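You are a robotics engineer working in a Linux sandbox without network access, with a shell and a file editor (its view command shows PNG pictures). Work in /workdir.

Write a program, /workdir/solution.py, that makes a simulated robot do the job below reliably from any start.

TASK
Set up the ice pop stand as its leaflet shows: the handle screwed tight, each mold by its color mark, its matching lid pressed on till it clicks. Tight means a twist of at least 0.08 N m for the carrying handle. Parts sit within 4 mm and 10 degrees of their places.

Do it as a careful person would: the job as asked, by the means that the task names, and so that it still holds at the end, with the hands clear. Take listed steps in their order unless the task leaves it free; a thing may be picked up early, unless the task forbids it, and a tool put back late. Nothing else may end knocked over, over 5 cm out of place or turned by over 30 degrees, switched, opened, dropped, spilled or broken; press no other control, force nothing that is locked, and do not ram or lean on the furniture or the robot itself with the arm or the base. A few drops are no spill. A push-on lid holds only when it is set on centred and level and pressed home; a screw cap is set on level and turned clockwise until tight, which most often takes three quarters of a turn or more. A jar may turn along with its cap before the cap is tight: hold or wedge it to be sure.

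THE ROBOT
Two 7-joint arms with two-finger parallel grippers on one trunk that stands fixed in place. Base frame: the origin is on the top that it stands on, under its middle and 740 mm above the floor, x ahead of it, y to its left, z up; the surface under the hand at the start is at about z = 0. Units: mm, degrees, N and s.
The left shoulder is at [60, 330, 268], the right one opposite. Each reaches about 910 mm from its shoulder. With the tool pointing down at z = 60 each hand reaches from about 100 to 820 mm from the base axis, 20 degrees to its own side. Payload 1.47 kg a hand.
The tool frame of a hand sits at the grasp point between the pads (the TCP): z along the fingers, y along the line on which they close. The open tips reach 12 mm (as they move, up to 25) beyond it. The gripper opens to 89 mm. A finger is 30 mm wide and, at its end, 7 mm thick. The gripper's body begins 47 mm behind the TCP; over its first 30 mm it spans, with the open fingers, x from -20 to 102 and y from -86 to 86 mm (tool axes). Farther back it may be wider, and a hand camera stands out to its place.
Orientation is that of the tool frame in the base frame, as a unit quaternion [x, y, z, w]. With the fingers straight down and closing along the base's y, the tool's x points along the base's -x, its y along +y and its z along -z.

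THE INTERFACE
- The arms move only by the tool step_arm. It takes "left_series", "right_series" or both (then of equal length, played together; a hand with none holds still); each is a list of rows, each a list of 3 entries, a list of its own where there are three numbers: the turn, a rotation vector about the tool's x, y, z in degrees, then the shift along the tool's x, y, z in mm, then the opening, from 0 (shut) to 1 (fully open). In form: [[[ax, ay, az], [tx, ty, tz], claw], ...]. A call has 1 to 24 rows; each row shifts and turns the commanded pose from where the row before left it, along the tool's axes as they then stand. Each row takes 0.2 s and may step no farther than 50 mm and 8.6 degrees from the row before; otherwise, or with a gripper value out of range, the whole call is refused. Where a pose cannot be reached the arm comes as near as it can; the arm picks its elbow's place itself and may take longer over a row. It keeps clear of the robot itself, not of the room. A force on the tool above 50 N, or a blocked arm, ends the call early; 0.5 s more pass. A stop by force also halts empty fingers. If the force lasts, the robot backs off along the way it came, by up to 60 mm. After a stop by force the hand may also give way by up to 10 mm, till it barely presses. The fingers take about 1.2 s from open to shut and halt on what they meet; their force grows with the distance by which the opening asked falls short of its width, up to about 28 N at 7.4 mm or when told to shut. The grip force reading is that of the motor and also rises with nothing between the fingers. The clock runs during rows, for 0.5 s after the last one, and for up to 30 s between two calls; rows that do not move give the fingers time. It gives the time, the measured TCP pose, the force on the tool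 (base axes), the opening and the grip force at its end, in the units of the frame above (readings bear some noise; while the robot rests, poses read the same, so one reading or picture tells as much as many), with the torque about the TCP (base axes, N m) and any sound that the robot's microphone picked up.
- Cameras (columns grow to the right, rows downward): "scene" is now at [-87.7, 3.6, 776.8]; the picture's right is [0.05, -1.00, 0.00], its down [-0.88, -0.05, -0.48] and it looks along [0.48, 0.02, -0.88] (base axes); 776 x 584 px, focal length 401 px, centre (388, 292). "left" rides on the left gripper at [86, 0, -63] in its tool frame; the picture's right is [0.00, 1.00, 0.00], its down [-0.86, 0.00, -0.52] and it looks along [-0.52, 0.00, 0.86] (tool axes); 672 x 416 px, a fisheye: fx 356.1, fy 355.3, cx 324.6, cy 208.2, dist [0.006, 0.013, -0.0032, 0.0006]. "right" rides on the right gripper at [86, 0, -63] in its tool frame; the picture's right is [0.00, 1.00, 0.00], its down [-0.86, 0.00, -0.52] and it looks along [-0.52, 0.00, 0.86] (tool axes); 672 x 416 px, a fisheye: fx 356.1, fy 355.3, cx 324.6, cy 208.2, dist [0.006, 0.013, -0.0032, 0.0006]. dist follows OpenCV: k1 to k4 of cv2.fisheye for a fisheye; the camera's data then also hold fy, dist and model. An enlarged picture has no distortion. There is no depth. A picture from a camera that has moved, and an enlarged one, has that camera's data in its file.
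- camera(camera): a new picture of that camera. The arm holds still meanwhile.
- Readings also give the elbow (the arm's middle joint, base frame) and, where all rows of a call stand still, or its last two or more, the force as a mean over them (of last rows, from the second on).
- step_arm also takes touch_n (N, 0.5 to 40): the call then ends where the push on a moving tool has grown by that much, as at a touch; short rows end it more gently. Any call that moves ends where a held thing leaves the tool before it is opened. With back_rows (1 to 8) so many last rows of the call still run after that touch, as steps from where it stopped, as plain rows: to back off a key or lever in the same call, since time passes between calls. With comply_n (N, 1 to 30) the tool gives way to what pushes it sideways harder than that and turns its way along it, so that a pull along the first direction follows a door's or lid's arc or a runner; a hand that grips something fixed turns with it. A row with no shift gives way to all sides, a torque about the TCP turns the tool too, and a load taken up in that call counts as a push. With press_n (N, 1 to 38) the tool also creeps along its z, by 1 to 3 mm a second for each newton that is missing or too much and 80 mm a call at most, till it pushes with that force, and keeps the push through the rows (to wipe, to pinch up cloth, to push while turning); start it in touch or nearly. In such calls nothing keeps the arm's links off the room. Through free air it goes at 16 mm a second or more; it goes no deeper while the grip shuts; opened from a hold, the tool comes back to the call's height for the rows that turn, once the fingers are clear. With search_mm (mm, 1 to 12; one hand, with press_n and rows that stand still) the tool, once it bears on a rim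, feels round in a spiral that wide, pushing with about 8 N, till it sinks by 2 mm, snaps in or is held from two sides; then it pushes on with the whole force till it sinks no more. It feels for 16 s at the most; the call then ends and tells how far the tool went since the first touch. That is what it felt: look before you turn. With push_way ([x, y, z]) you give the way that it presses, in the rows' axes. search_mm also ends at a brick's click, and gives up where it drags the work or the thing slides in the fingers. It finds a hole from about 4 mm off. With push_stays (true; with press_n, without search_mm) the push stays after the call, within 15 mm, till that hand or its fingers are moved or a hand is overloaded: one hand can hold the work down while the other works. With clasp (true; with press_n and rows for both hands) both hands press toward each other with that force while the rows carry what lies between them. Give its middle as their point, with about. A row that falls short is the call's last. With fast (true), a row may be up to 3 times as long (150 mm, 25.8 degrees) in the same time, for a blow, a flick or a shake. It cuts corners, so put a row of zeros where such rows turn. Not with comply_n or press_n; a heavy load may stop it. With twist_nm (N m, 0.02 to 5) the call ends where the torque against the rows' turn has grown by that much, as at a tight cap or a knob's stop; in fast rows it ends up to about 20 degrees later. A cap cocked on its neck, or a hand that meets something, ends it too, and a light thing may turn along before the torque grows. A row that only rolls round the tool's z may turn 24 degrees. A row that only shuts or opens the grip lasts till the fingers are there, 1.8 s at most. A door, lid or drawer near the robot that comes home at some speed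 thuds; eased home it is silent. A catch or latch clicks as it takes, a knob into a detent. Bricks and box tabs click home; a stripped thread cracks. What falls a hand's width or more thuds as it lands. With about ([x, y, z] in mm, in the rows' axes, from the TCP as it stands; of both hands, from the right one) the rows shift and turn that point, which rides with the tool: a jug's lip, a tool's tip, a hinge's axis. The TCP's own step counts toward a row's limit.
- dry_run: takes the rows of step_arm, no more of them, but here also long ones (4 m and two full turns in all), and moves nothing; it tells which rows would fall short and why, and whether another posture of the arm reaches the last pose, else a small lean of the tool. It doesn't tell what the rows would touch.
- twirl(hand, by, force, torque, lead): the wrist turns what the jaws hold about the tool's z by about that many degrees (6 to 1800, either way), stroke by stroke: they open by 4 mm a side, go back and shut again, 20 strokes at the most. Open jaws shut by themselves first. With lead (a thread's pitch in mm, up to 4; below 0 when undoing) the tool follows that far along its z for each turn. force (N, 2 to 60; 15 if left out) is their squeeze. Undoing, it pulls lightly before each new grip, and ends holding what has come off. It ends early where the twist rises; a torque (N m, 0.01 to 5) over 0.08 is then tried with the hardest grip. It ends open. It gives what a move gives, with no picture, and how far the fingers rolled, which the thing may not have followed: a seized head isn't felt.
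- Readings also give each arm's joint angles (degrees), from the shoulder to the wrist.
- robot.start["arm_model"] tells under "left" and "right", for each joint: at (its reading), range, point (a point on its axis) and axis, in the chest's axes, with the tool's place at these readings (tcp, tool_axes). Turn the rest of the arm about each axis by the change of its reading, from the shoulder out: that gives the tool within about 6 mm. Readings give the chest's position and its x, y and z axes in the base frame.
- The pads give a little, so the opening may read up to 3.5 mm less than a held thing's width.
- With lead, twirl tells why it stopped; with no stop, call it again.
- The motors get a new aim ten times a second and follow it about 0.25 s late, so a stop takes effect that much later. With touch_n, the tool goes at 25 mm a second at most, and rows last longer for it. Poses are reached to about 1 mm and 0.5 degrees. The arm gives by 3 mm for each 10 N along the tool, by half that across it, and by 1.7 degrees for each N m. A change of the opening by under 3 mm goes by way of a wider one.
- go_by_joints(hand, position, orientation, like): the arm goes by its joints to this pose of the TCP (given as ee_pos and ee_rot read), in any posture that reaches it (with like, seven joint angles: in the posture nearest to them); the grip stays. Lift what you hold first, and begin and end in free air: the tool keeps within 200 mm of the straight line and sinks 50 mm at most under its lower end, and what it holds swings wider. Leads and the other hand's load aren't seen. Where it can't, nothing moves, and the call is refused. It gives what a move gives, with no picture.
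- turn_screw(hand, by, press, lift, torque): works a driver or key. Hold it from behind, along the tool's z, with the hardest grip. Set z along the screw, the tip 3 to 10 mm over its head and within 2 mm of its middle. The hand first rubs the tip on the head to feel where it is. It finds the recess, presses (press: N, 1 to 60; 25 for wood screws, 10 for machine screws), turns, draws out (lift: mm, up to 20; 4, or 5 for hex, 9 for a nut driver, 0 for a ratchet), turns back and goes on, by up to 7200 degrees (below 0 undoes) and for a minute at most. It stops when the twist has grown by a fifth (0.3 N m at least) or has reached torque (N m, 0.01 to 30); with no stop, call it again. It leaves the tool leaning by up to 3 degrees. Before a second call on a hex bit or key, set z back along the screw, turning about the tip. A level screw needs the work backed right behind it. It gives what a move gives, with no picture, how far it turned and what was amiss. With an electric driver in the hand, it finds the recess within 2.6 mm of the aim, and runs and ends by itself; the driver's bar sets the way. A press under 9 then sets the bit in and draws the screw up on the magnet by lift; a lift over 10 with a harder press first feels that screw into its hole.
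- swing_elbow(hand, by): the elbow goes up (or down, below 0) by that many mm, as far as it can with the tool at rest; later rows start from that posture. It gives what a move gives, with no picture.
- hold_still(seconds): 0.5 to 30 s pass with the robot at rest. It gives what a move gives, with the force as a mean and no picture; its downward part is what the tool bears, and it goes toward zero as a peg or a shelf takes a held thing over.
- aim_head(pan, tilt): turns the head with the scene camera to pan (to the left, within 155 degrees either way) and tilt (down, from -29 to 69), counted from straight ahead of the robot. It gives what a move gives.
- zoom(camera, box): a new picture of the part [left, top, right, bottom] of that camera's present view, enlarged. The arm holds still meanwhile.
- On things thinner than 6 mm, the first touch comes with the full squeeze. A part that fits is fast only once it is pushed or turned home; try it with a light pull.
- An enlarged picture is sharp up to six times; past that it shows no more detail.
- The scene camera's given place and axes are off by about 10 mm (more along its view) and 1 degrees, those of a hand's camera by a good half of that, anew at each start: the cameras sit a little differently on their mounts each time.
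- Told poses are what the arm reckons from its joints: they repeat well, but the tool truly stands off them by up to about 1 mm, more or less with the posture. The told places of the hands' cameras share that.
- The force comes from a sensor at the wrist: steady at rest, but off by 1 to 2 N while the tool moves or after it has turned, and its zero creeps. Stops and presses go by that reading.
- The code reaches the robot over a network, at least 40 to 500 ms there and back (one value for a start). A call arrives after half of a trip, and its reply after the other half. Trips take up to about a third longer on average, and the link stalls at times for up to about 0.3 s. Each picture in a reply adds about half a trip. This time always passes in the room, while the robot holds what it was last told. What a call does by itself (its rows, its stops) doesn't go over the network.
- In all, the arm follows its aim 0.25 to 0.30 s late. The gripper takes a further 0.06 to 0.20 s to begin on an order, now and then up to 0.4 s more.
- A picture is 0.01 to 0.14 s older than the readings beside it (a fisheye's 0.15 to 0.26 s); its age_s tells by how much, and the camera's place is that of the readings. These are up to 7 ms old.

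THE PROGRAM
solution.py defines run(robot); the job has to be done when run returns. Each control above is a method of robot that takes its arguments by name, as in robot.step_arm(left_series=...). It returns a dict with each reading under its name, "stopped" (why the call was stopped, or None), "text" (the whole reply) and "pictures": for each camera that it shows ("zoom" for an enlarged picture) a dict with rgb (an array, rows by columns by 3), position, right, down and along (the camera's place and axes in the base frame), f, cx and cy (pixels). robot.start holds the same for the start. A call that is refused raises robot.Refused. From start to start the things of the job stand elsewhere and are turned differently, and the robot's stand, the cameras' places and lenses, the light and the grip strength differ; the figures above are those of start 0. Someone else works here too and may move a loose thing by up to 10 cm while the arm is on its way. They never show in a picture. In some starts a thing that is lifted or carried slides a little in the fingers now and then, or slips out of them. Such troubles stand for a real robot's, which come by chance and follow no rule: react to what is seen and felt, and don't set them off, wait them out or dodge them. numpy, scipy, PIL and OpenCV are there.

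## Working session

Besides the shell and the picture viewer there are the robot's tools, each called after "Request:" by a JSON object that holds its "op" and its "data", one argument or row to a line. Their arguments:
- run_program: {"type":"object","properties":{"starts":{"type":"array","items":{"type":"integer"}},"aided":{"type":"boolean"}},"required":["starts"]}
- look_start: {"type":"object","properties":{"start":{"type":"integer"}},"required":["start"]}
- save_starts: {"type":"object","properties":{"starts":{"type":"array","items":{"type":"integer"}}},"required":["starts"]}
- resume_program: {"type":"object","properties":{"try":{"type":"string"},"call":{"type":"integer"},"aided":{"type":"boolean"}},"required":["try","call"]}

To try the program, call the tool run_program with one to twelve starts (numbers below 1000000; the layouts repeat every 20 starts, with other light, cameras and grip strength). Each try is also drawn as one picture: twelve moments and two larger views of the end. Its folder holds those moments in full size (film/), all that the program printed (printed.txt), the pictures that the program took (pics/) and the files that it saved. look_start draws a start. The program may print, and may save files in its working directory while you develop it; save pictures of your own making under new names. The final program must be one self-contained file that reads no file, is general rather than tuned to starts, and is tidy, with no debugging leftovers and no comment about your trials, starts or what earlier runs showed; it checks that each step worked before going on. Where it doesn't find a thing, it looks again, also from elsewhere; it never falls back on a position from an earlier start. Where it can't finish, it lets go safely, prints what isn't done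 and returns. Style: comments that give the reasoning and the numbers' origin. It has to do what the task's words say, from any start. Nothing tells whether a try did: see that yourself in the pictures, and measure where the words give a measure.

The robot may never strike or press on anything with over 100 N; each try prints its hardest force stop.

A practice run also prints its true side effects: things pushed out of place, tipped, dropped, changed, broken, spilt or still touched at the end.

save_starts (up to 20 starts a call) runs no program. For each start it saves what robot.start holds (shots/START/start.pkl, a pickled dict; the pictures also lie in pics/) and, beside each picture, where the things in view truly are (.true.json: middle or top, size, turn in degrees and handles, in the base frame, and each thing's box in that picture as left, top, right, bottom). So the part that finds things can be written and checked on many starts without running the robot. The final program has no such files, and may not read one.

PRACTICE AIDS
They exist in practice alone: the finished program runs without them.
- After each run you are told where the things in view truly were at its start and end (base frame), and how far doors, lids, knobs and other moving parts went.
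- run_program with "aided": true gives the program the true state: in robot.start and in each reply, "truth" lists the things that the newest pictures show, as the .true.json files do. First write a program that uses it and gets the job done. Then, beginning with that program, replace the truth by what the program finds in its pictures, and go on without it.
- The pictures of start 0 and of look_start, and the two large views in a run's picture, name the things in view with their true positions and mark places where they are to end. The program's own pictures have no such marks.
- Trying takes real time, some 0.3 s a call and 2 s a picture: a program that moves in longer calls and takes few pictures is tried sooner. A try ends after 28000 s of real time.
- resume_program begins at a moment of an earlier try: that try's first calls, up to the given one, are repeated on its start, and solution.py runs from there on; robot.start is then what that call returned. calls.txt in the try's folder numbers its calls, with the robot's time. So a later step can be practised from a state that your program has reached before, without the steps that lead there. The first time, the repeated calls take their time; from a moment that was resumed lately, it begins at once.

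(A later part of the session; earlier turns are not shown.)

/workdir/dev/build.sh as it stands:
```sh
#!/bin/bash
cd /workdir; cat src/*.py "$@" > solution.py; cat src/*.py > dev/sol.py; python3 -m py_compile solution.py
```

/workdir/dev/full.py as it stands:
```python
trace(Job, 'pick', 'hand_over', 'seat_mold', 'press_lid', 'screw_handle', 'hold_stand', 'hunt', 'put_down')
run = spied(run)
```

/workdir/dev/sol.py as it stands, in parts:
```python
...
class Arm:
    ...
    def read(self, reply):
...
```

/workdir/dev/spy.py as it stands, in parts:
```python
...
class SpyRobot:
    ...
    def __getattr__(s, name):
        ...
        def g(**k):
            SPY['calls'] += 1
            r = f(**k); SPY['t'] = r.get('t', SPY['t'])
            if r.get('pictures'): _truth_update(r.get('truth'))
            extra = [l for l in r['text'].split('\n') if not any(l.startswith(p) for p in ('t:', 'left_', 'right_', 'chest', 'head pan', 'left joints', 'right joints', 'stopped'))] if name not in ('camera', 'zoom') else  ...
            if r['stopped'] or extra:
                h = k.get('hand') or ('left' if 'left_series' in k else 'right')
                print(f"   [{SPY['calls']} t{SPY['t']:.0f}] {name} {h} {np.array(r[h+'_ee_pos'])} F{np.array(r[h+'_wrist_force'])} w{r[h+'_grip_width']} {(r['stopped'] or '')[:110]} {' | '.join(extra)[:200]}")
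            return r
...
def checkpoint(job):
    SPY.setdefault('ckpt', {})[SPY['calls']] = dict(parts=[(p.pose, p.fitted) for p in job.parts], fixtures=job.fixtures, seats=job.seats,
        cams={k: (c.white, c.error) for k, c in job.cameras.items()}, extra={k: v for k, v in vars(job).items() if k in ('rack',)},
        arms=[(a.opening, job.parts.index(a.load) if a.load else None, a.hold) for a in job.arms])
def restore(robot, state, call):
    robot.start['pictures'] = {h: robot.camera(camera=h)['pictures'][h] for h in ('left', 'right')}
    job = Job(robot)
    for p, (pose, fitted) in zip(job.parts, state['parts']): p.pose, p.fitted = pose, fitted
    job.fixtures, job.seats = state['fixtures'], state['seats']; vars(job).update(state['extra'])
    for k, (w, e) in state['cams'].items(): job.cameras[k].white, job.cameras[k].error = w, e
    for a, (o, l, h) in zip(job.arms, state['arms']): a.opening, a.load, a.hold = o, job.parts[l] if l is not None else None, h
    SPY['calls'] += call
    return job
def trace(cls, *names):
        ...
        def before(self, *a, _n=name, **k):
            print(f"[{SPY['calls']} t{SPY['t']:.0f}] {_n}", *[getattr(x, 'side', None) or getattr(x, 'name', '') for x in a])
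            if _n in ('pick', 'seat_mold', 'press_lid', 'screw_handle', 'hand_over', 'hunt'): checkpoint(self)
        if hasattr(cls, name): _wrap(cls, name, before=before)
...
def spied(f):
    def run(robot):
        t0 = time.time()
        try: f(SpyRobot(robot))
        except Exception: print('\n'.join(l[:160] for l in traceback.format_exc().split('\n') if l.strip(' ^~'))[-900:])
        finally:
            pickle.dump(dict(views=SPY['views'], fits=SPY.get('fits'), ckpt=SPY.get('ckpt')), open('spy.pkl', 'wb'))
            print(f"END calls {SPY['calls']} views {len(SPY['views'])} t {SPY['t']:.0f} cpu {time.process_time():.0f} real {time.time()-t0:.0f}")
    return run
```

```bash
            self.sight_load(arm, self.stud_views())
            way = self.way_in(handle, arm.hold, yaw)
            if distance(arm.pose, way[1]) < 0.6 + 0.3 * go or go == 7:
                self.feel(arm, shift(z=(way[2] - arm.pose)[2, 3]) @ arm.pose, force=3.0, stride=2.0)
                if (handle.pose - self.stand.pose)[2, 3] < STUD_HEIGHT - 4:
                    return True
            if go < 7:
                self.move(arm, way[1])
        return False

    def screw_handle(self, arm, yaw):
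        handle = arm.load
        on = self.set_on_stud(arm, yaw)
        # The wrist turns about the tool's axis. If the handle has slid off that, and the stud
        # holds it up, take it anew.
        square = shift(z=END_HOLD["handle"] + 4) @ self.stand.pose @ pointing_down(heading(arm.pose) - heading(self.stand.pose))
        square = square @ shift(z=-PAD_MIDDLE)
        slid = np.linalg.norm((square - arm.pose)[:2, 3]) > 2 or misturn(square, arm.pose) > 2
        if slid and not on:
            raise Trouble("the handle did not go onto the stud")
        arm.load, handle.pose = None, self.seat(handle)
        if slid:
            self.grip(arm, END_WIDTH["handle"] + AIR)
            self.move(arm, square)
        for _ in range(4):      # it takes three turns
            stop = self.call("twirl", hand=arm.side, by=720, torque=TWIST, lead=THREAD_PITCH)["stopped"] or ""
            if "torque" in stop:
                break
        arm.opening = arm.width
        seen = self.sight(handle, self.stud_views(), (0.5, 0.5, 2, 0.5, 0.5, 0.1))
        if "torque" in stop and seen and distance(handle.pose, self.stand.pose) < 2.5:
            handle.pose, handle.fitted = self.seat(handle), True
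            self.back_out(arm, handle, 70)
            return
        if stop:    # it has stuck above its seat
            self.call("twirl", hand=arm.side, by=-1440, lead=-THREAD_PITCH)
            self.grip(arm, END_WIDTH["handle"] + AIR)
        raise Trouble("the handle did not screw home")

    # -- The whole

    def fit(self, part):
        """One attempt at a part, from wherever it is now."""
        arm = next((arm for arm in self.arms if arm.load is part), None)
        if not arm:
            if part.pose is None:
                self.hunt(part)
            arm = self.pick(part)
        for handovers in range(3):
            fitting = self.plan_fit(arm, part, arm.hold)
            if fitting or handovers == 2:
                break
            arm = self.hand_over(arm)
        if not fitting:
            raise Trouble(f"there is no room to fit the {part.name}")
        yaw, helper = fitting[1], self.other(arm)
        try:
            if part is self.handle:
                last = self.way_in(part, arm.hold, yaw)[-1]
                self.hold_stand(helper, [last @ turn(z=roll) for roll in range(0, 360, 15)])
            self.travel(arm, self.way_in(part, arm.hold, yaw)[0])
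            {"handle": self.screw_handle, "mold": self.seat_mold, "lid": self.press_lid}[part.kind](arm, yaw)
        except Trouble:
            if arm.pose[2, 3] < 230:
                self.back_out(arm, part, 90)
            raise
        finally:
            if helper.pose[2, 3] < 100:
                self.move(helper, shift(z=70) @ helper.pose)

    def persist(self, part):
        """Attempts at a part, with a look round after each trouble."""
        for attempt in range(ATTEMPTS):
            try:
                if attempt:
                    self.look_round()
                    # A grip that has failed twice is given up for a new one.
                    for arm in self.arms:
                        if arm.load and attempt % 3 == 0:
                            self.put_back(arm)
                            self.look_round()
                self.fit(part)
                return
            except Trouble as trouble:
                print(f"Trouble: {trouble}.")
        for arm in self.arms:
            if arm.load:
                self.put_back(arm)

    def finish(self):
        """The handle, the molds and the lids, in the leaflet's order."""
        for part in self.parts[1:]:
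            if not part.fitted and (part.kind != "lid" or self.base_of(part).fitted):
                self.persist(part)
        for arm in self.arms:
            self.retire(arm)


def run(robot):
    job = Job(robot)
    for _ in range(3):
        try:
            job.survey()
            break
        except Trouble as trouble:
            print(f"Trouble: {trouble}.")
    job.finish()
    left = [part.name for part in job.parts[1:] if not part.fitted]
    print("Not done: " + ", ".join(left) if left else "All parts are fitted.")
E
cat dev/fake.py; bash dev/build.sh
```

```text
# offline planner test: kinematic fake robot
from t1 import *
class Fake:
    class Refused(Exception): pass
    def __init__(s,n):
        s.start=pickle.load(open(f'/workdir/shots/{n}/start.pkl','rb')); s.state=dict(s.start); s.t=0
        s.arms={h:Arm(s.start,h) for h in('left','right')}
        s.truth=json.load(open(f'/workdir/shots/{n}/pics/000_scene.true.json'))['things']
    def reply(s):
        for h,a in s.arms.items():
            s.state.update({h+'_ee_pos':a.pose[:3,3].copy(),h+'_ee_rot':Rotation.from_matrix(a.pose[:3,:3]).as_quat(),h+'_joint angles':a.joints,h+'_grip_width':a.width})
        return dict(s.state)
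    def aim_head(s,**k): return s.reply()
    def camera(s,camera): return dict(pictures=s.start['pictures'])
    def go_by_joints(s,hand,like,**k): s.arms[hand].joints=np.array(like); s.t+=1; return s.reply()
    def step_arm(s,**k):
        for h,a in s.arms.items():
            for r,t,c in k.get(h+'_series',[]):
                assert np.linalg.norm(r)<=8.6 and np.linalg.norm(t)<=50,(r,t)
                a.pose=a.pose@shift(*t)@turn(*r); a.joints=a.solve(a.pose,a.joints); a.width=c*88.7; s.t+=.2
        s.t+=.7
        return s.reply()
def world(P,f):
    T=f.truth; g=lambda n:[t for t in T if t['name']==n]
    t=g('pop stand')[0]; P.stand.pose=shift(*t['centre'][:2],37)@turn(z=t['yaw']+90)
    P.seats={'yellow': (1, -1), 'blue': (1, 0), 'pink': (1, 1), 'purple': (-1, -1), 'black': (-1, 0), 'green': (-1, 1)}
    for c,t in zip(('purple','yellow','green','blue','black','pink'),g('pop mold')): P.molds[c].pose=lying(None,t['centre'],t['yaw']+90,10)
    for c,t in zip(('green','pink','black','yellow','purple','blue'),g('stick lid')): P.lids[c].pose=shift(*t['centre'][:2],80)
    P.handle.pose=shift(*g('carrying handle')[0]['centre'][:2],10)
    rack=shift(*np.mean([l.pose[:3,3] for l in P.lids.values()],0)); P.fixtures=[rack@RACK,rack@LEAFLET]
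def desc(T): return f"yaw{(heading(T)):.0f} lean{angle_between(T[:3,2],(0,0,-1))*np.sign(T[2,0]*-1+1e-9):.0f}"
def dry(n,verbose=True):
    f=Fake(n); P=Planner(f); world(P,f); t0=time.time()
    for a in sorted(P.arms, key=lambda arm: -arm.sign * arm.pose[1, 3]): P.retire(a)
    for part in [P.handle,*P.molds.values(),*P.lids.values()]:
        try:
            t=time.time(); arm,g=P.plan_pick(part); P.retire(P.other(arm)); P.grip(arm,g.width+AIR); tool=part.pose@g.tool
            msg=f"{part.name}: {arm.side[0]} {desc(tool)} cost{g.cost:.1f}"
            P.travel(arm,shift(z=70)@tool); P.move(arm,tool); P.grip(arm,g.width); arm.load,arm.hold=part,g.hold; P.move(arm,shift(z=90)@tool)
            if not g.at_end:
                T,g=P.plan_handover(arm); P.travel(arm,T); b=P.other(arm); P.grip(b,g.width+AIR); tool=part.pose@g.tool
                msg+=f" | ho {T[:3,3].round()} {desc(T)} / {desc(tool)}"
                P.travel(b,tool@shift(z=-60)); P.move(b,tool); P.grip(b,g.width); b.load,b.hold,arm.load=part,g.hold,None
                P.grip(arm,56); P.move(arm,arm.pose@shift(z=-60)); P.retire(arm); arm=b
            m,yaw=P.plan_fit(arm,part,arm.hold); way=P.way_in(part,arm.hold,yaw); P.travel(arm,way[0]); P.move(arm,*way[1:]); arm.load=None; part.fitted=True
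            P.move(arm,way[0]); msg+=f" | fit {desc(way[-1])} m{m:.1f} {time.time()-t:.1f}s"
            if verbose: print(msg)
        except Exception as e:
            print(n,'FAIL',msg,'>>',part.name,repr(e)); import traceback; print(traceback.format_exc().split('\n')[2]); return
    print(n,'ok',f'{f.t:.0f}s sim, {time.time()-t0:.1f}s cpu')
if __name__=='__main__':
    for n in sys.argv[1:]: dry(int(n),len(sys.argv)<4)
```

```bash
cd /workdir/dev; sed -i "s/P.molds\[c\].pose=lying(None,t\['centre'\],t\['yaw'\]+90,10)/P.molds[c].pose=resting(P.molds[c],(*t['centre'][:2],10),RESTING['mold'][0],t['yaw']+90)/; s/P.fixtures=\[rack@RACK/P.rack=rack; P.fixtures=[rack@RACK/; s/return dict(s.state)/return dict(s.state,text='',stopped=None)/; s/arm.load,arm.hold=part,g.hold;/arm.load,arm.hold,arm.held_width=part,g.hold,arm.width;/; s/b.load,b.hold,arm.load=part,g.hold,None/b.load,b.hold,arm.load,b.held_width=part,g.hold,None,b.width/" fake.py; python3 fake.py 6; (timeout 500 python3 fake.py 0 1 2 3 4 5 7 8 9 & timeout 500 python3 fake.py 10 11 12 13 14 15 16 17 18 19; wait)
```

```text
handle: r yaw45 lean0 cost0.0 | fit yaw180 lean0 m9.0 0.7s
yellow mold: l yaw177 lean8 cost3.0 | ho [330. 232. 203.] yaw-114 lean52 / yaw60 lean52 | fit yaw180 lean15 m8.9 1.6s
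blue mold: l yaw177 lean-14 cost2.5 | ho [320. 151. 204.] yaw-90 lean45 / yaw90 lean45 | fit yaw180 lean15 m6.4 1.4s
pink mold: r yaw180 lean1 cost1.0 | ho [ 329. -229.  201.] yaw115 lean53 / yaw-65 lean53 | fit yaw180 lean15 m6.4 1.5s
purple mold: l yaw-3 lean-1 cost0.0 | ho [329. 229. 201.] yaw65 lean-53 / yaw65 lean53 | fit yaw-0 lean15 m8.9 1.6s
black mold: r yaw-0 lean-1 cost0.0 | ho [ 329. -229.  201.] yaw-65 lean-53 / yaw-65 lean53 | fit yaw-0 lean15 m6.4 1.4s
green mold: l yaw-3 lean-1 cost0.0 | ho [329. 229. 201.] yaw65 lean-53 / yaw65 lean53 | fit yaw-0 lean15 m6.4 1.6s
yellow lid: l yaw-0 lean12 cost1.2 | fit yaw180 lean12 m8.9 0.8s
blue lid: r yaw-0 lean12 cost1.2 | fit yaw180 lean12 m8.9 0.8s
pink lid: l yaw180 lean12 cost1.2 | fit yaw180 lean12 m8.9 0.7s
purple lid: l yaw-0 lean12 cost1.2 | fit yaw-0 lean12 m8.9 0.6s
black lid: r yaw-0 lean12 cost1.2 | fit yaw-0 lean12 m8.9 0.6s
green lid: l yaw-0 lean12 cost1.2 | fit yaw0 lean12 m8.9 0.5s
6 ok 429s sim, 14.0s cpu
0 ok 409s sim, 14.3s cpu
1 ok 401s sim, 12.6s cpu
2 ok 415s sim, 14.2s cpu
3 ok 427s sim, 14.2s cpu
4 ok 431s sim, 13.1s cpu
5 ok 409s sim, 15.8s cpu
7 ok 430s sim, 16.2s cpu
8 ok 406s sim, 15.5s cpu
9 ok 401s sim, 14.5s cpu
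10 ok 419s sim, 15.0s cpu
11 ok 418s sim, 15.6s cpu
12 ok 410s sim, 13.8s cpu
13 ok 429s sim, 15.7s cpu
14 ok 400s sim, 14.1s cpu
15 ok 404s sim, 14.9s cpu
16 ok 421s sim, 16.2s cpu
17 ok 403s sim, 13.4s cpu
18 ok 421s sim, 14.4s cpu
19 ok 427s sim, 13.2s cpu
```

```bash
cd /workdir; sed -i "s/'hunt', 'put_down')/'hunt', 'put_back', 'look_round', 'locate')/" dev/full.py; sed -i "s/if _n in ('pick', 'seat_mold', 'press_lid', 'screw_handle', 'hand_over', 'hunt')/if _n in ('pick', 'hand_over', 'hunt', 'look_round', 'hold_stand')/; s/parts=\[(p.pose, p.fitted) for p in job.parts\]/parts=[(p.pose, p.fitted, p.home) for p in job.parts]/; s/for p, (pose, fitted) in zip(job.parts, state\['parts'\]): p.pose, p.fitted = pose, fitted/for p, s in zip(job.parts, state['parts']): p.pose, p.fitted, p.home = s[0], s[1], s[-1]/; s/a.opening, a.load, a.hold = o, job.parts\[l\] if l is not None else None, h/a.opening, a.load, a.hold, a.held_width = o, job.parts[l] if l is not None else None, h, a.width/" dev/spy.py; python3 - <<'E'
p='/workdir/dev/spy.py'; s=open(p).read()
s=s.replace("{(r['stopped'] or '')[:110]}","{(r['stopped'] or '').replace('the force on the tool changed by as much as was asked','TOUCH').split('; the commanded')[0][:150]}")
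s=s.replace("print(f\"END calls","print('\\n' * 1500); print(f\"END calls")
open(p,'w').write(s)
E
bash dev/build.sh dev/spy.py dev/full.py
```

```text
(no output)
```

Request:
{"op": "run_program", "data": {
  "starts": [21,34,45],
  "aided": true
}}

```text
start 21: the program ran to its end; ended at 260 s after 111 calls; force stops 0; side effects: none; picture: runs/016_start21/film.png
truly, at the start (base frame, mm): pop stand middle [200.0, 13.0, 25.0], turned 87.0 degrees; pop mold middle [223.0, 192.0, 21.0], turned -91.0 degrees; pop mold middle [348.0, 189.0, 21.0], turned -91.0 degrees; pop mold middle [285.0, 277.0, 21.0], turned -91.0 degrees; pop mold middle [400.0, 274.0, 21.0], turned -91.0 degrees; pop mold middle [236.0, -170.0, 21.0], turned -90.0 degrees; pop mold middle [321.0, -256.0, 21.0], turned -90.0 degrees; stick lid middle [360.0, 83.0, 71.0], turned -90.0 degrees; stick lid middle [360.0, 7.0, 71.0], turned -90.0 degrees; stick lid middle [360.0, -69.0, 71.0], turned -90.0 degrees; stick lid middle [428.0, 83.0, 71.0], turned -90.0 degrees; stick lid middle [428.0, 7.0, 71.0], turned -90.0 degrees; stick lid middle [428.0, -69.0, 71.0], turned -90.0 degrees; carrying handle middle [393.0, -188.0, 82.0], turned -26.0 degrees; mold board middle [311.0, 233.0, 16.0], turned -91.0 degrees; lid rack middle [399.0, 7.0, 40.0], turned -90.0 degrees
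truly, at the end (base frame, mm): pop stand middle [200.0, 13.0, 25.0], turned 87.0 degrees; pop mold middle [223.0, 192.0, 21.0], turned -91.0 degrees; pop mold middle [348.0, 189.0, 21.0], turned -91.0 degrees; pop mold middle [285.0, 277.0, 21.0], turned -91.0 degrees; pop mold middle [400.0, 274.0, 21.0], turned -91.0 degrees; pop mold middle [236.0, -170.0, 21.0], turned -90.0 degrees; pop mold middle [321.0, -256.0, 21.0], turned -90.0 degrees; stick lid middle [360.0, 83.0, 71.0], turned -90.0 degrees; stick lid middle [360.0, 7.0, 71.0], turned -90.0 degrees; stick lid middle [360.0, -69.0, 71.0], turned -90.0 degrees; stick lid middle [428.0, 83.0, 71.0], turned -90.0 degrees; stick lid middle [428.0, 7.0, 71.0], turned -90.0 degrees; stick lid middle [428.0, -69.0, 71.0], turned -90.0 degrees; carrying handle middle [393.0, -188.0, 82.0], turned -26.0 degrees; lid rack middle [399.0, 7.0, 40.0], turned -90.0 degrees; mold board middle [311.0, 233.0, 16.0], turned -91.0 degrees
.5  0.6] tilt 88/89 0.7s
[111 t259] pick yellow mold
ent call last):
  File "solution.py", line 1743, in run
    try: f(SpyRobot(robot))
  File "solution.py", line 1652, in run
    job.finish()
  File "solution.py", line 1639, in finish
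    self.persist(part)
  File "solution.py", line 1627, in persist
    self.fit(part)
  File "solution.py", line 1593, in fit
    arm = self.pick(part)
  File "solution.py", line 1670, in g
    r = f(*a, **k)
  File "solution.py", line 1368, in pick
    arm, grasp = self.plan_pick(part)
  File "solution.py", line 1312, in plan_pick
    fittings = [self.plan_fit(self.other(arm), part, end.hold) for end in end_grasps(part.kind)]
  File "solution.py", line 1280, in plan_fit
    way = self.way_in(part, hold, yaw)
  File "solution.py", line 1265, in way_in
    last = self.seat(part) @ turn(z=yaw) @ inverse(hold)
  File "solution.py", line 1257, in seat
    row, column = self.seats[part.colour]
KeyError: 'yellow'





























































































































































































































































































































































































































































































































































































































































































































































































































































































































































































































































































































































































































































































































































































































































































































































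END calls 111 views 42 t 259 cpu 34 real 379

start 34: the program ran to its end; ended at 1191 s after 470 calls; force stops 0; side effects: none; picture: runs/016_start34/film.png
truly, at the start (base frame, mm): pop stand middle [234.0, 4.0, 25.0], turned -146.0 degrees; pop mold middle [280.0, 190.0, 21.0], turned -89.0 degrees; pop mold middle [405.0, 192.0, 21.0], turned -89.0 degrees; pop mold middle [338.0, 277.0, 21.0], turned -89.0 degrees; pop mold middle [453.0, 279.0, 21.0], turned -89.0 degrees; pop mold middle [286.0, -170.0, 21.0], turned -90.0 degrees; pop mold middle [371.0, -256.0, 21.0], turned -90.0 degrees; stick lid middle [410.0, 83.0, 71.0], turned -90.0 degrees; stick lid middle [410.0, 7.0, 71.0], turned -90.0 degrees; stick lid middle [410.0, -69.0, 71.0], turned -90.0 degrees; stick lid middle [478.0, 83.0, 71.0], turned -90.0 degrees; stick lid middle [478.0, 7.0, 71.0], turned -90.0 degrees; stick lid middle [478.0, -69.0, 71.0], turned -90.0 degrees; carrying handle middle [437.0, -206.0, 82.0], turned -52.0 degrees; lid rack middle [449.0, 7.0, 40.0], turned -90.0 degrees; mold board middle [366.0, 234.0, 16.0], turned -89.0 degrees
truly, at the end (base frame, mm): pop stand middle [234.0, 3.0, 25.0], turned -147.0 degrees; pop mold middle [162.0, -5.0, 50.0], turned -146.0 degrees; pop mold middle [197.0, -61.0, 50.0], turned 33.0 degrees; pop mold middle [271.0, 67.0, 50.0], turned -146.0 degrees; pop mold middle [253.0, -23.0, 50.0], turned 33.0 degrees; pop mold middle [216.0, 30.0, 50.0], turned -146.0 degrees; pop mold middle [307.0, 14.0, 50.0], turned 33.0 degrees; stick lid middle [271.0, 67.0, 83.0], turned 34.0 degrees; stick lid middle [410.0, 6.0, 71.0], turned -90.0 degrees; stick lid middle [216.0, 30.0, 83.0],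 turned -147.0 degrees; stick lid middle [197.0, -61.0, 83.0], turned 33.0 degrees; stick lid middle [162.0, -5.0, 83.0], turned -146.0 degrees; stick lid middle [253.0, -23.0, 83.0], turned 33.0 degrees; carrying handle middle [234.0, 3.0, 109.0], turned -151.0 degrees; mold board middle [366.0, 234.0, 16.0], turned -89.0 degrees; handle board middle [374.0, -213.0, 16.0], turned -90.0 degrees
rr[-0.6 -1.4 -1.2] tilt 1/0 0.2s
   fit365 lid green v134(l1) s0.90 [409.4  81.8  78.6] h2 err[-0.5 -1.2 -1.4] tilt 1/0 0.2s
[460 t1168] press_lid left 
   fit366 stand any v135(l1) s0.99 [234.4   2.7  36.6] h-56 err[ 0.5 -0.4 -0.9] tilt 0/0 0.1s
   fit367 lid green v135(l1) s0.91 [269.7  69.9 208.8] h122 err[ 1.7 -1.2 -1.2] tilt 1/1 0.1s
   fit368 mold green v135(l1) s0.91 [272.   66.5  91.7] h-56 err[ 0.1 -0.9 -0.8] tilt 1/0 0.0s
   fit369 stand any v136(l1) s0.98 [234.7   2.8  36.7] h-57 err[ 0.7 -0.3 -0.8] tilt 0/0 0.1s
   fit370 lid green v136(l1) s0.88 [268.9  73.  161.7] h124 err[ 2.  -1.2 -0.3] tilt 1/1 0.1s
   fit371 mold green v136(l1) s0.97 [272.4  66.9  91.8] h-56 err[ 0.4 -0.5 -0.7] tilt 1/0 0.0s
   [465 t1179] step_arm left [270.4  68.3 127.9] F[0.  0.5 1.1] w21.8 stopped in row 11 (left hand): TOUCH heard: snap
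   fit372 lid green v137(l1) s0.83 [271.8  66.6  91.1] h-56 err[ 0.9 -0.6 -0.9] tilt 1/0 0.1s
Not done: pink lid





























































































































































































































































































































































































































































































































































































































































































































































































































































































































































































































































































































































































































































































































































































































































































































































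END calls 470 views 138 t 1191 cpu 92 real 1811

start 45: the program ran to its end; ended at 1266 s after 638 calls; force stops 0; side effects: none; picture: runs/016_start45/film.png
truly, at the start (base frame, mm): pop stand middle [203.0, -7.0, 25.0], turned -90.0 degrees; pop mold middle [186.0, 184.0, 21.0], turned -90.0 degrees; pop mold middle [311.0, 184.0, 21.0], turned -90.0 degrees; pop mold middle [246.0, 270.0, 21.0], turned -90.0 degrees; pop mold middle [361.0, 270.0, 21.0], turned -90.0 degrees; pop mold middle [181.0, -177.0, 21.0], turned -89.0 degrees; pop mold middle [267.0, -262.0, 21.0], turned -89.0 degrees; stick lid middle [310.0, 83.0, 71.0], turned -90.0 degrees; stick lid middle [310.0, 7.0, 71.0], turned -90.0 degrees; stick lid middle [310.0, -69.0, 71.0], turned -90.0 degrees; stick lid middle [378.0, 83.0, 71.0], turned -90.0 degrees; stick lid middle [378.0, 7.0, 71.0], turned -90.0 degrees; stick lid middle [378.0, -69.0, 71.0], turned -90.0 degrees; carrying handle middle [373.0, -150.0, 82.0], turned -87.0 degrees; ice pop leaflet middle [520.0, -7.0, 133.0], turned -90.0 degrees; handle board middle [269.0, -219.0, 16.0], turned -89.0 degrees
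truly, at the end (base frame, mm): pop stand middle [203.0, -7.0, 25.0], turned -90.0 degrees; pop mold middle [170.0, -74.0, 50.0], turned -90.0 degrees; pop mold middle [236.0, -73.0, 50.0], turned 90.0 degrees; pop mold middle [170.0, 59.0, 50.0], turned -90.0 degrees; pop mold middle [235.0, -6.0, 50.0], turned 93.0 degrees; pop mold middle [181.0, -177.0, 21.0], turned -89.0 degrees; pop mold middle [235.0, 59.0, 50.0], turned 90.0 degrees; stick lid middle [307.0, 83.0, 71.0], turned -88.0 degrees; stick lid middle [307.0, 6.0, 71.0], turned -89.0 degrees; stick lid middle [308.0, -69.0, 71.0], turned -90.0 degrees; stick lid middle [236.0, -73.0, 83.0], turned 90.0 degrees; stick lid middle [436.0, 6.0, 63.0], turned -90.0 degrees; stick lid middle [235.0, -6.0, 83.0], turned 96.0 degrees; carrying handle middle [371.0, -153.0, 82.0], turned -88.0 degrees; mold board middle [274.0, 227.0, 16.0], turned -90.0 degrees; handle board middle [269.0, -219.0, 16.0], turned -89.0 degrees
0] press_lid left 
   fit660 stand any v183(l1) s1.00 [203.1  -7.2  36.3] h0 err[ 0.3 -0.2 -1.2] tilt 1/0 0.1s
   fit661 lid green v183(l1) s0.93 [168.3  57.  208.7] h178 err[ 0.5 -0.1 -1.3] tilt 1/1 0.1s
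   fit662 mold green v183(l1) s0.94 [169.2  59.1  91.4] h0 err[-0.4 -0.  -1.1] tilt 1/0 0.0s
   fit663 stand any v184(l1) s1.00 [202.9  -7.   36.4] h0 err[-0.   0.  -1.1] tilt 1/0 0.1s
   fit664 lid green v184(l1) s0.85 [161.8  59.6 160.7] h-180 err[ 0.9  0.6 -1.3] tilt 1/0 0.1s
   fit665 mold green v184(l1) s0.97 [168.3  59.2  91.4] h-1 err[-1.2  0.1 -1.1] tilt 1/0 0.0s
   [631 t1244] step_arm left [159.9  58.3 190.3] F[-0.2 -0.4  0.8] w22.1 stopped in row 5 (left hand): TOUCH 
Trouble: something is in the way of the left hand.
[632 t1246] put_back left
   [635 t1260] step_arm left [307.4  82.8 116.4] F[-0.3  0.3  0.7] w22.1 stopped in row 21 (left hand): TOUCH 
Not done: handle, black mold, pink lid, purple lid, black lid, green lid





























































































































































































































































































































































































































































































































































































































































































































































































































































































































































































































































































































































































































































































































































































































































































































































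END calls 638 views 185 t 1266 cpu 112 real 2040
```

```bash
cd /workdir; sed -i "s/print('\\\\n' \* 1500); //" dev/spy.py; grep -n "END calls" dev/spy.py | cut -c1-80; for s in 21 34 45; do echo == $s; grep -E "Trouble|calibrate|^\[" runs/016_start$s/printed.txt | cut -c1-110 | awk '{printf "%s | ", $0} END {print ""}' | sed 's/ \+/ /g' | cut -c1-4200; done
```

```text
93:            print(f"END calls {SPY['calls']} views {len(SPY['views'])} t {SPY
== 21
 calibrate [-4.2 2.2 9. ] [0.0, 0.64, 0.24] [200.5 12.2 37. ] h-2.9 slack 0.2 | Trouble: the right camera did not find the stand. | calibrate [-4.1 2.5 9.1] [0.03, 0.59, 0.44] [200.4 12.1 37. ] h-3.1 slack 0.3 | Trouble: the right camera did not find the stand. | calibrate [-4.2 2.3 9. ] [0.01, 0.58, 0.38] [200.5 12.2 37. ] h-3.0 slack 0.2 | Trouble: the right camera did not find the stand. | [75 t165] pick handle | Trouble: the handle is not quite where it was. | [78 t171] look_round | [80 t176] pick handle | Trouble: the handle is no longer there. | [83 t186] look_round | [85 t191] pick handle | Trouble: the handle is no longer there. | [88 t198] look_round | [90 t203] pick handle | Trouble: the handle is not quite where it was. | [93 t210] look_round | [95 t216] pick handle | Trouble: the handle is no longer there. | [98 t223] look_round | [100 t229] pick handle | Trouble: the handle is not quite where it was. | [103 t237] hunt yellow mold | [105 t242] locate yellow mold | [111 t259] pick yellow mold | 
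== 34
 calibrate [ 0.9 -0.9 2.8] [-0.05, -0.65, -0.03] [234.2 4. 37.1] h-55.8 slack 0.3 | calibrate [11.1 -1.2 -5. ] [0.31, -0.26, 0.01] [234.3 3.3 37.1] h-55.8 slack 0.5 | calibrate [-3.4 -7.5 11.8] [-0.76, -0.44, -0.53] [234.3 3.3 37.1] h-55.8 slack 0.0 | [30 t66] pick handle | [38 t100] hold_stand left | [46 t123] screw_handle right | [60 t231] pick yellow mold | Trouble: the yellow mold is no longer there. | [67 t248] look_round | [69 t251] pick yellow mold | Trouble: the yellow mold is no longer there. | [72 t258] look_round | [74 t261] pick yellow mold | Trouble: the yellow mold is not quite where it was. | [77 t267] look_round | [79 t271] pick yellow mold | [87 t288] hand_over left | [99 t321] seat_mold right | [106 t332] pick blue mold | [116 t354] hand_over left | [128 t384] seat_mold right | [135 t396] pick pink mold | [143 t413] hand_over right | [154 t445] seat_mold left | [161 t456] pick purple mold | [169 t476] hand_over left | [181 t510] seat_mold right | [188 t521] pick black mold | [196 t539] hand_over right | [207 t567] seat_mold left | [214 t579] pick green mold | [222 t597] hand_over left | [235 t635] seat_mold right | [242 t646] pick yellow lid | [252 t674] press_lid left | Trouble: something is in the way of the left hand. | [257 t683] look_round | [261 t696] press_lid left | Trouble: something is in the way of the left hand. | [266 t705] look_round | [269 t717] press_lid left | [277 t732] pick blue lid | [288 t764] press_lid right | [296 t779] pick pink lid | [306 t803] press_lid left | Trouble: something is in the way of the left hand. | [311 t812] look_round | [314 t820] press_lid left | Trouble: something is in the way of the left hand. | [319 t829] look_round | [322 t837] press_lid left | Trouble: something is in the way of the left hand. | [327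 t846] look_round | [329 t849] put_back left | [333 t863] look_round | [335 t866] pick pink lid | [344 t887] press_lid left | Trouble: something is in the way of the left hand. | [349 t895] look_round | [352 t903] press_lid left | Trouble: something is in the way of the left hand. | [357 t912] look_round | [360 t920] press_lid left | Trouble: something is in the way of the left hand. | [365 t929] put_back left | [369 t940] pick purple lid | [379 t965] press_lid right | [387 t980] pick black lid | [397 t1006] press_lid right | Trouble: something is in the way of the right hand. | [402 t1016] look_round | [406 t1028] press_lid right | Trouble: something is in the way of the right hand. | [411 t1038] look_round | [414 t1048] press_lid right | Trouble: the black lid has slid in the right hand. | [418 t1056] look_round | [420 t1061] put_back right | [424 t1071] look_round | [426 t1074] hunt black lid | [427 t1074] locate black lid | [433 t1093] pick black lid | [442 t1127] press_lid right | [450 t1142] pick green lid | [460 t1168] press_lid left | 
== 45
 calibrate [ 2.7 -5. -3.2] [-0.25, 0.02, 0.01] [202.2 -7.1 37. ] h0.3 slack 0.2 | calibrate [-12.1 1.1 6.8] [0.03, 0.2, -0.07] [207.1 -9. 37. ] h0.2 slack 1.4 | calibrate [-4.9 -2.9 0.7] [-0.13, 0.34, 0.0] [207.1 -9. 37. ] h0.2 slack 0.0 | [30 t55] pick handle | Trouble: the handle is not quite where it was. | [33 t76] look_round | [35 t80] pick handle | [43 t95] hold_stand left | [50 t111] screw_handle right | Trouble: the stand is not where it was. | [56 t118] look_round | [59 t126] hold_stand left | [66 t142] screw_handle right | Trouble: the stand is not where it was. | [72 t149] look_round | [75 t156] put_back right | [79 t169] look_round | [81 t173] pick handle | [89 t189] hold_stand left | [96 t203] screw_handle right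 | Trouble: the stand is not where it was. | [105 t212] look_round | [108 t220] hold_stand left | [115 t236] screw_handle right | Trouble: the stand is not where it was. | [121 t243] look_round | [124 t250] hold_stand left | [131 t266] screw_handle right | Trouble: the stand is not where it was. | [137 t273] put_back right | [142 t287] pick yellow mold | [151 t305] hand_over left | [163 t334] seat_mold right | [170 t343] pick blue mold | Trouble: the blue mold is not quite where it was. | [176 t355] look_round | [178 t360] pick blue mold | [186 t377] hand_over left | [198 t402] seat_mold right | [205 t411] pick pink mold | [213 t428] hand_over right | [224 t452] seat_mold left | [231 t462] pick purple mold | Trouble: the fingers did not get round the purple mold. | [238 t476] look_round | [242 t485] pick purple mold | [250 t500] hand_over left | [263 t533] seat_mold right | [270 t542] pick black mold | Trouble: the black mold is not quite where it was. | [273 t550] look_round | [275 t553] pick black mold | Trouble: the black mold is not quite where it was. | [278 t558] look_round | [280 t562] pick black mold | Trouble: the black mold is not quite where it was. | [283 t567] look_round | [285 t570] pick black mold | Trouble: the black mold is not quite where it was. | [288 t575] look_round | [290 t578] pick black mold | Trouble: the black mold is not quite where it was. | [293 t583] look_round | [295 t586] pick black mold | Trouble: the black mold is not quite where it was. | [298 t591] pick green mold | [307 t609] hand_over left | [319 t638] seat_mold right | [326 t648] pick yellow lid | Trouble: the yellow lid is not quite where it was. | [333 t662] look_round | [335 t667] pick yellow lid | [345 t689] press_lid left | Trouble: something is in the way of the left hand. |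 [350 t696] look_round | [354 t705] press_lid left | Trouble: something is in the way of the left hand. | [359 t712] look_round | [361 t715] put_back left | [365 t728] look_round | [367 t732] pick yellow lid | [377 t755] press_lid left | Trouble: something is in the way of the left hand. | [382 t762] look_round | [386 t771] press_lid left | Trouble: something is in the way of the left hand. | [391 t778] look_round | [394 t786] press_lid left | [402 t799] pick blue lid | [413 t825] press_lid right | Trouble: something is in the way of the right hand. | [418 t832] look_round | [422 t846] press_lid right | [432 t862] pick pink lid | [442 t886] press_lid left | Trouble: something is in the way of the left hand. | [447 t893] look_round | [450 t899] press_lid left | Trouble: something is in the way of the left hand. | [455 t906] look_round | [459 t913] press_lid left | Trouble: something is in the way of the left hand. | [464 t920] look_round | [466 t923] put_back left | [470 t936] look_round | [472 t940] pick pink lid | [481 t961] press_lid left | Trouble: something is in the way of the left hand. | [486 t968] look_round | [490 t975] press_lid left | Trouble: something is in the way of the left hand. | [495 t982] look_round | [498 t988] press_lid left | Trouble: something is in the way of the left hand. | [503 t996] put_back left | [507 t1008] pick purple lid | [516 t1023] press_lid left | Trouble: the purple lid did not click. | [524 t1037] look_round | [527 t1046] press_lid left | Trouble: something is in the way of the left hand. | [532 t1053] look_round | [535 t1063] press_lid left | Trouble: something is in the way of the left hand. | [54
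```

```bash
cd /workdir; sed -n 1,22p runs/016_start21/printed.txt | cut -c1-150; echo; sed -n 1,22p runs/016_start45/printed.txt | cut -c1-150
```

```text
   fit0 stand any v0(s1) s1.00 [191.2   4.4  31.3] h-3 err[-8.8 -8.6 -6.2] tilt 0/0 0.1s
   fit1 rack any v0(s1) s0.87 [381.3  -1.6  80. ] h0  0.5s
   fit2 lid yellow v0(s1) s0.75 [413.8  73.4  79.9] h1 err[-14.2  -9.6  -0.1] tilt 0/0 0.0s
   fit3 lid blue v0(s1) s0.75 [414.8 -77.2  80. ] h-0 err[-13.2  -8.2  -0. ] tilt 0/0 0.0s
   fit4 lid pink v0(s1) s0.93 [348.   -1.5  80. ] h-0 err[-12.   -8.5  -0. ] tilt 0/0 0.0s
   fit5 lid purple v0(s1) s0.75 [414.1  -1.7  79.9] h0 err[-13.9  -8.7  -0.1] tilt 0/0 0.0s
   fit6 lid black v0(s1) s0.93 [347.6 -76.9  80. ] h0 err[-12.4  -7.9  -0. ] tilt 0/0 0.0s
   fit7 lid green v0(s1) s0.90 [346.9  74.   80. ] h-0 err[-13.1  -9.   -0. ] tilt 0/0 0.0s
   fit8 handle None v0(s1) s0.96 [ 380.7 -195.5    9.9] h-1 err[-12.3  -7.5  -0.6] tilt 0/0 0.1s
   fit9 stand any v1(l1) s0.54 [216.3  11.5  28.9] h-3 err[16.3 -1.5 -8.6] tilt 0/0 0.2s
   fit10 stand any v2(l1) s1.00 [202.    9.8  47.3] h-3 err[ 2.  -3.1  9.8] tilt 0/0 0.2s
   fit11 stand any v3(l1) s1.00 [203.4  10.5  47.7] h-3 err[ 3.6 -2.5 10.2] tilt 1/0 0.3s
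   fit12 stand any v4(l1) s1.00 [197.9  10.5  47. ] h-3 err[-2.  -2.5  9.5] tilt 1/0 0.3s
   calibrate [-4.2  2.2  9. ] [0.0, 0.64, 0.24] [200.5  12.2  37. ] h-2.9 slack 0.2
   fit13 stand any v5(r1) s0.49 [226.8   5.8  36.3] h-3 err[27.  -7.3 -1.2] tilt 1/0 0.2s
   fit14 stand any v6(r1) s1.00 [202.9  23.2  50. ] h-3 err[ 3.  10.3 12.5] tilt 1/0 0.2s
   fit15 stand any v7(r1) s1.00 [196.5  15.5  54.3] h-3 err[-3.5  2.6 16.8] tilt 0/0 0.3s
   fit16 stand any v8(r1) s0.44 [205.9  21.9  35. ] h-3 err[ 6.   9.  -2.5] tilt 1/0 0.3s
Trouble: the right camera did not find the stand.
   fit17 stand any v9(s1) s1.00 [191.2   4.4  31.3] h-3 err[-8.8 -8.6 -6.2] tilt 0/0 0.2s
   fit18 rack any v9(s1) s0.87 [381.3  -1.6  80. ] h0  0.7s
   fit19 lid yellow v9(s1) s0.75 [413.8  73.4  79.9] h1 err[-14.2  -9.6  -0.1] tilt 0/0 0.0s

   fit0 stand any v0(s1) s0.88 [215.2  -4.3  41.9] h-0 err[12.2  2.7  4.4] tilt 0/0 0.2s
   fit1 rack any v0(s1) s0.88 [358.5   9.5  80. ] h-0  0.6s
   fit2 lid yellow v0(s1) s0.88 [393.4  85.8  80. ] h-0 err[15.4  2.8  0. ] tilt 0/0 0.0s
   fit3 lid blue v0(s1) s0.90 [392.6 -66.8  80. ] h0 err[14.6  2.2 -0. ] tilt 0/0 0.0s
   fit4 lid pink v0(s1) s0.93 [324.4   9.1  80. ] h0 err[14.4  2.1 -0. ] tilt 0/0 0.0s
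   fit5 lid purple v0(s1) s0.90 [392.3   9.7  80. ] h0 err[14.3  2.7  0. ] tilt 0/0 0.0s
   fit6 lid black v0(s1) s0.90 [323.6 -66.5  80. ] h-0 err[13.7  2.5 -0. ] tilt 0/0 0.0s
   fit7 lid green v0(s1) s0.90 [324.3  85.8  80. ] h0 err[14.3  2.8 -0. ] tilt 0/0 0.0s
   fit8 handle None v0(s1) s0.91 [ 387.1 -148.4    9.9] h-0 err[14.1  1.6 -0.6] tilt 0/0 0.1s
   fit9 stand any v1(l1) s0.90 [199.5 -11.   33.9] h0 err[-3.6 -3.9 -3.6] tilt 0/0 0.3s
   fit10 stand any v2(l1) s1.00 [198.  -4.  34.] h0 err[-5.   3.  -3.5] tilt 0/0 0.2s
   fit11 stand any v3(l1) s0.99 [203.4  -3.1  32.9] h1 err[ 0.4  3.9 -4.6] tilt 0/0 0.3s
   fit12 stand any v4(l1) s1.00 [204.9  -2.8  33.7] h0 err[ 1.9  4.1 -3.8] tilt 0/0 0.3s
   calibrate [ 2.7 -5.  -3.2] [-0.25, 0.02, 0.01] [202.2  -7.1  37. ] h0.3 slack 0.2
   fit13 stand any v5(r1) s0.62 [220.1  -8.7  45.5] h0 err[17.1 -1.8  8. ] tilt 0/0 0.2s
   fit14 stand any v6(r1) s0.52 [211.    4.7  44.6] h1 err[ 8.1 11.7  7.1] tilt 0/0 0.3s
   fit15 stand any v7(r1) s0.99 [200.1 -10.8  47.1] h0 err[-2.8 -3.8  9.6] tilt 0/0 0.2s
   fit16 stand any v8(r1) s1.00 [196.6 -10.   44.8] h0 err[-6.3 -3.   7.3] tilt 0/0 0.3s
   calibrate [-12.1   1.1   6.8] [0.03, 0.2, -0.07] [207.1  -9.   37. ] h0.2 slack 1.4
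   fit17 stand any v9(s1) s0.91 [216.1  -4.4  39.4] h-0 err[13.3  2.6  1.9] tilt 1/0 0.3s
   calibrate [-4.9 -2.9  0.7] [-0.13, 0.34, 0.0] [207.1  -9.   37. ] h0.2 slack 0.0
   fit18 rack any v9(s1) s0.88 [348.3   5.   80. ] h-0  0.6s
```

```bash
cd /workdir/dev; python3 show.py 016_start21 s420 f9 f13 f16 v5; cp ../pics/a.png ../pics/b.png; python3 show.py 016_start45 s420 f13 f14 v5 v6; python3 -c "
import cv2,numpy as np
a,b=cv2.imread('../pics/b.png'),cv2.imread('../pics/a.png'); cv2.imwrite('../pics/a.png',np.vstack([a,b]))"
```

```text
(no output)
```

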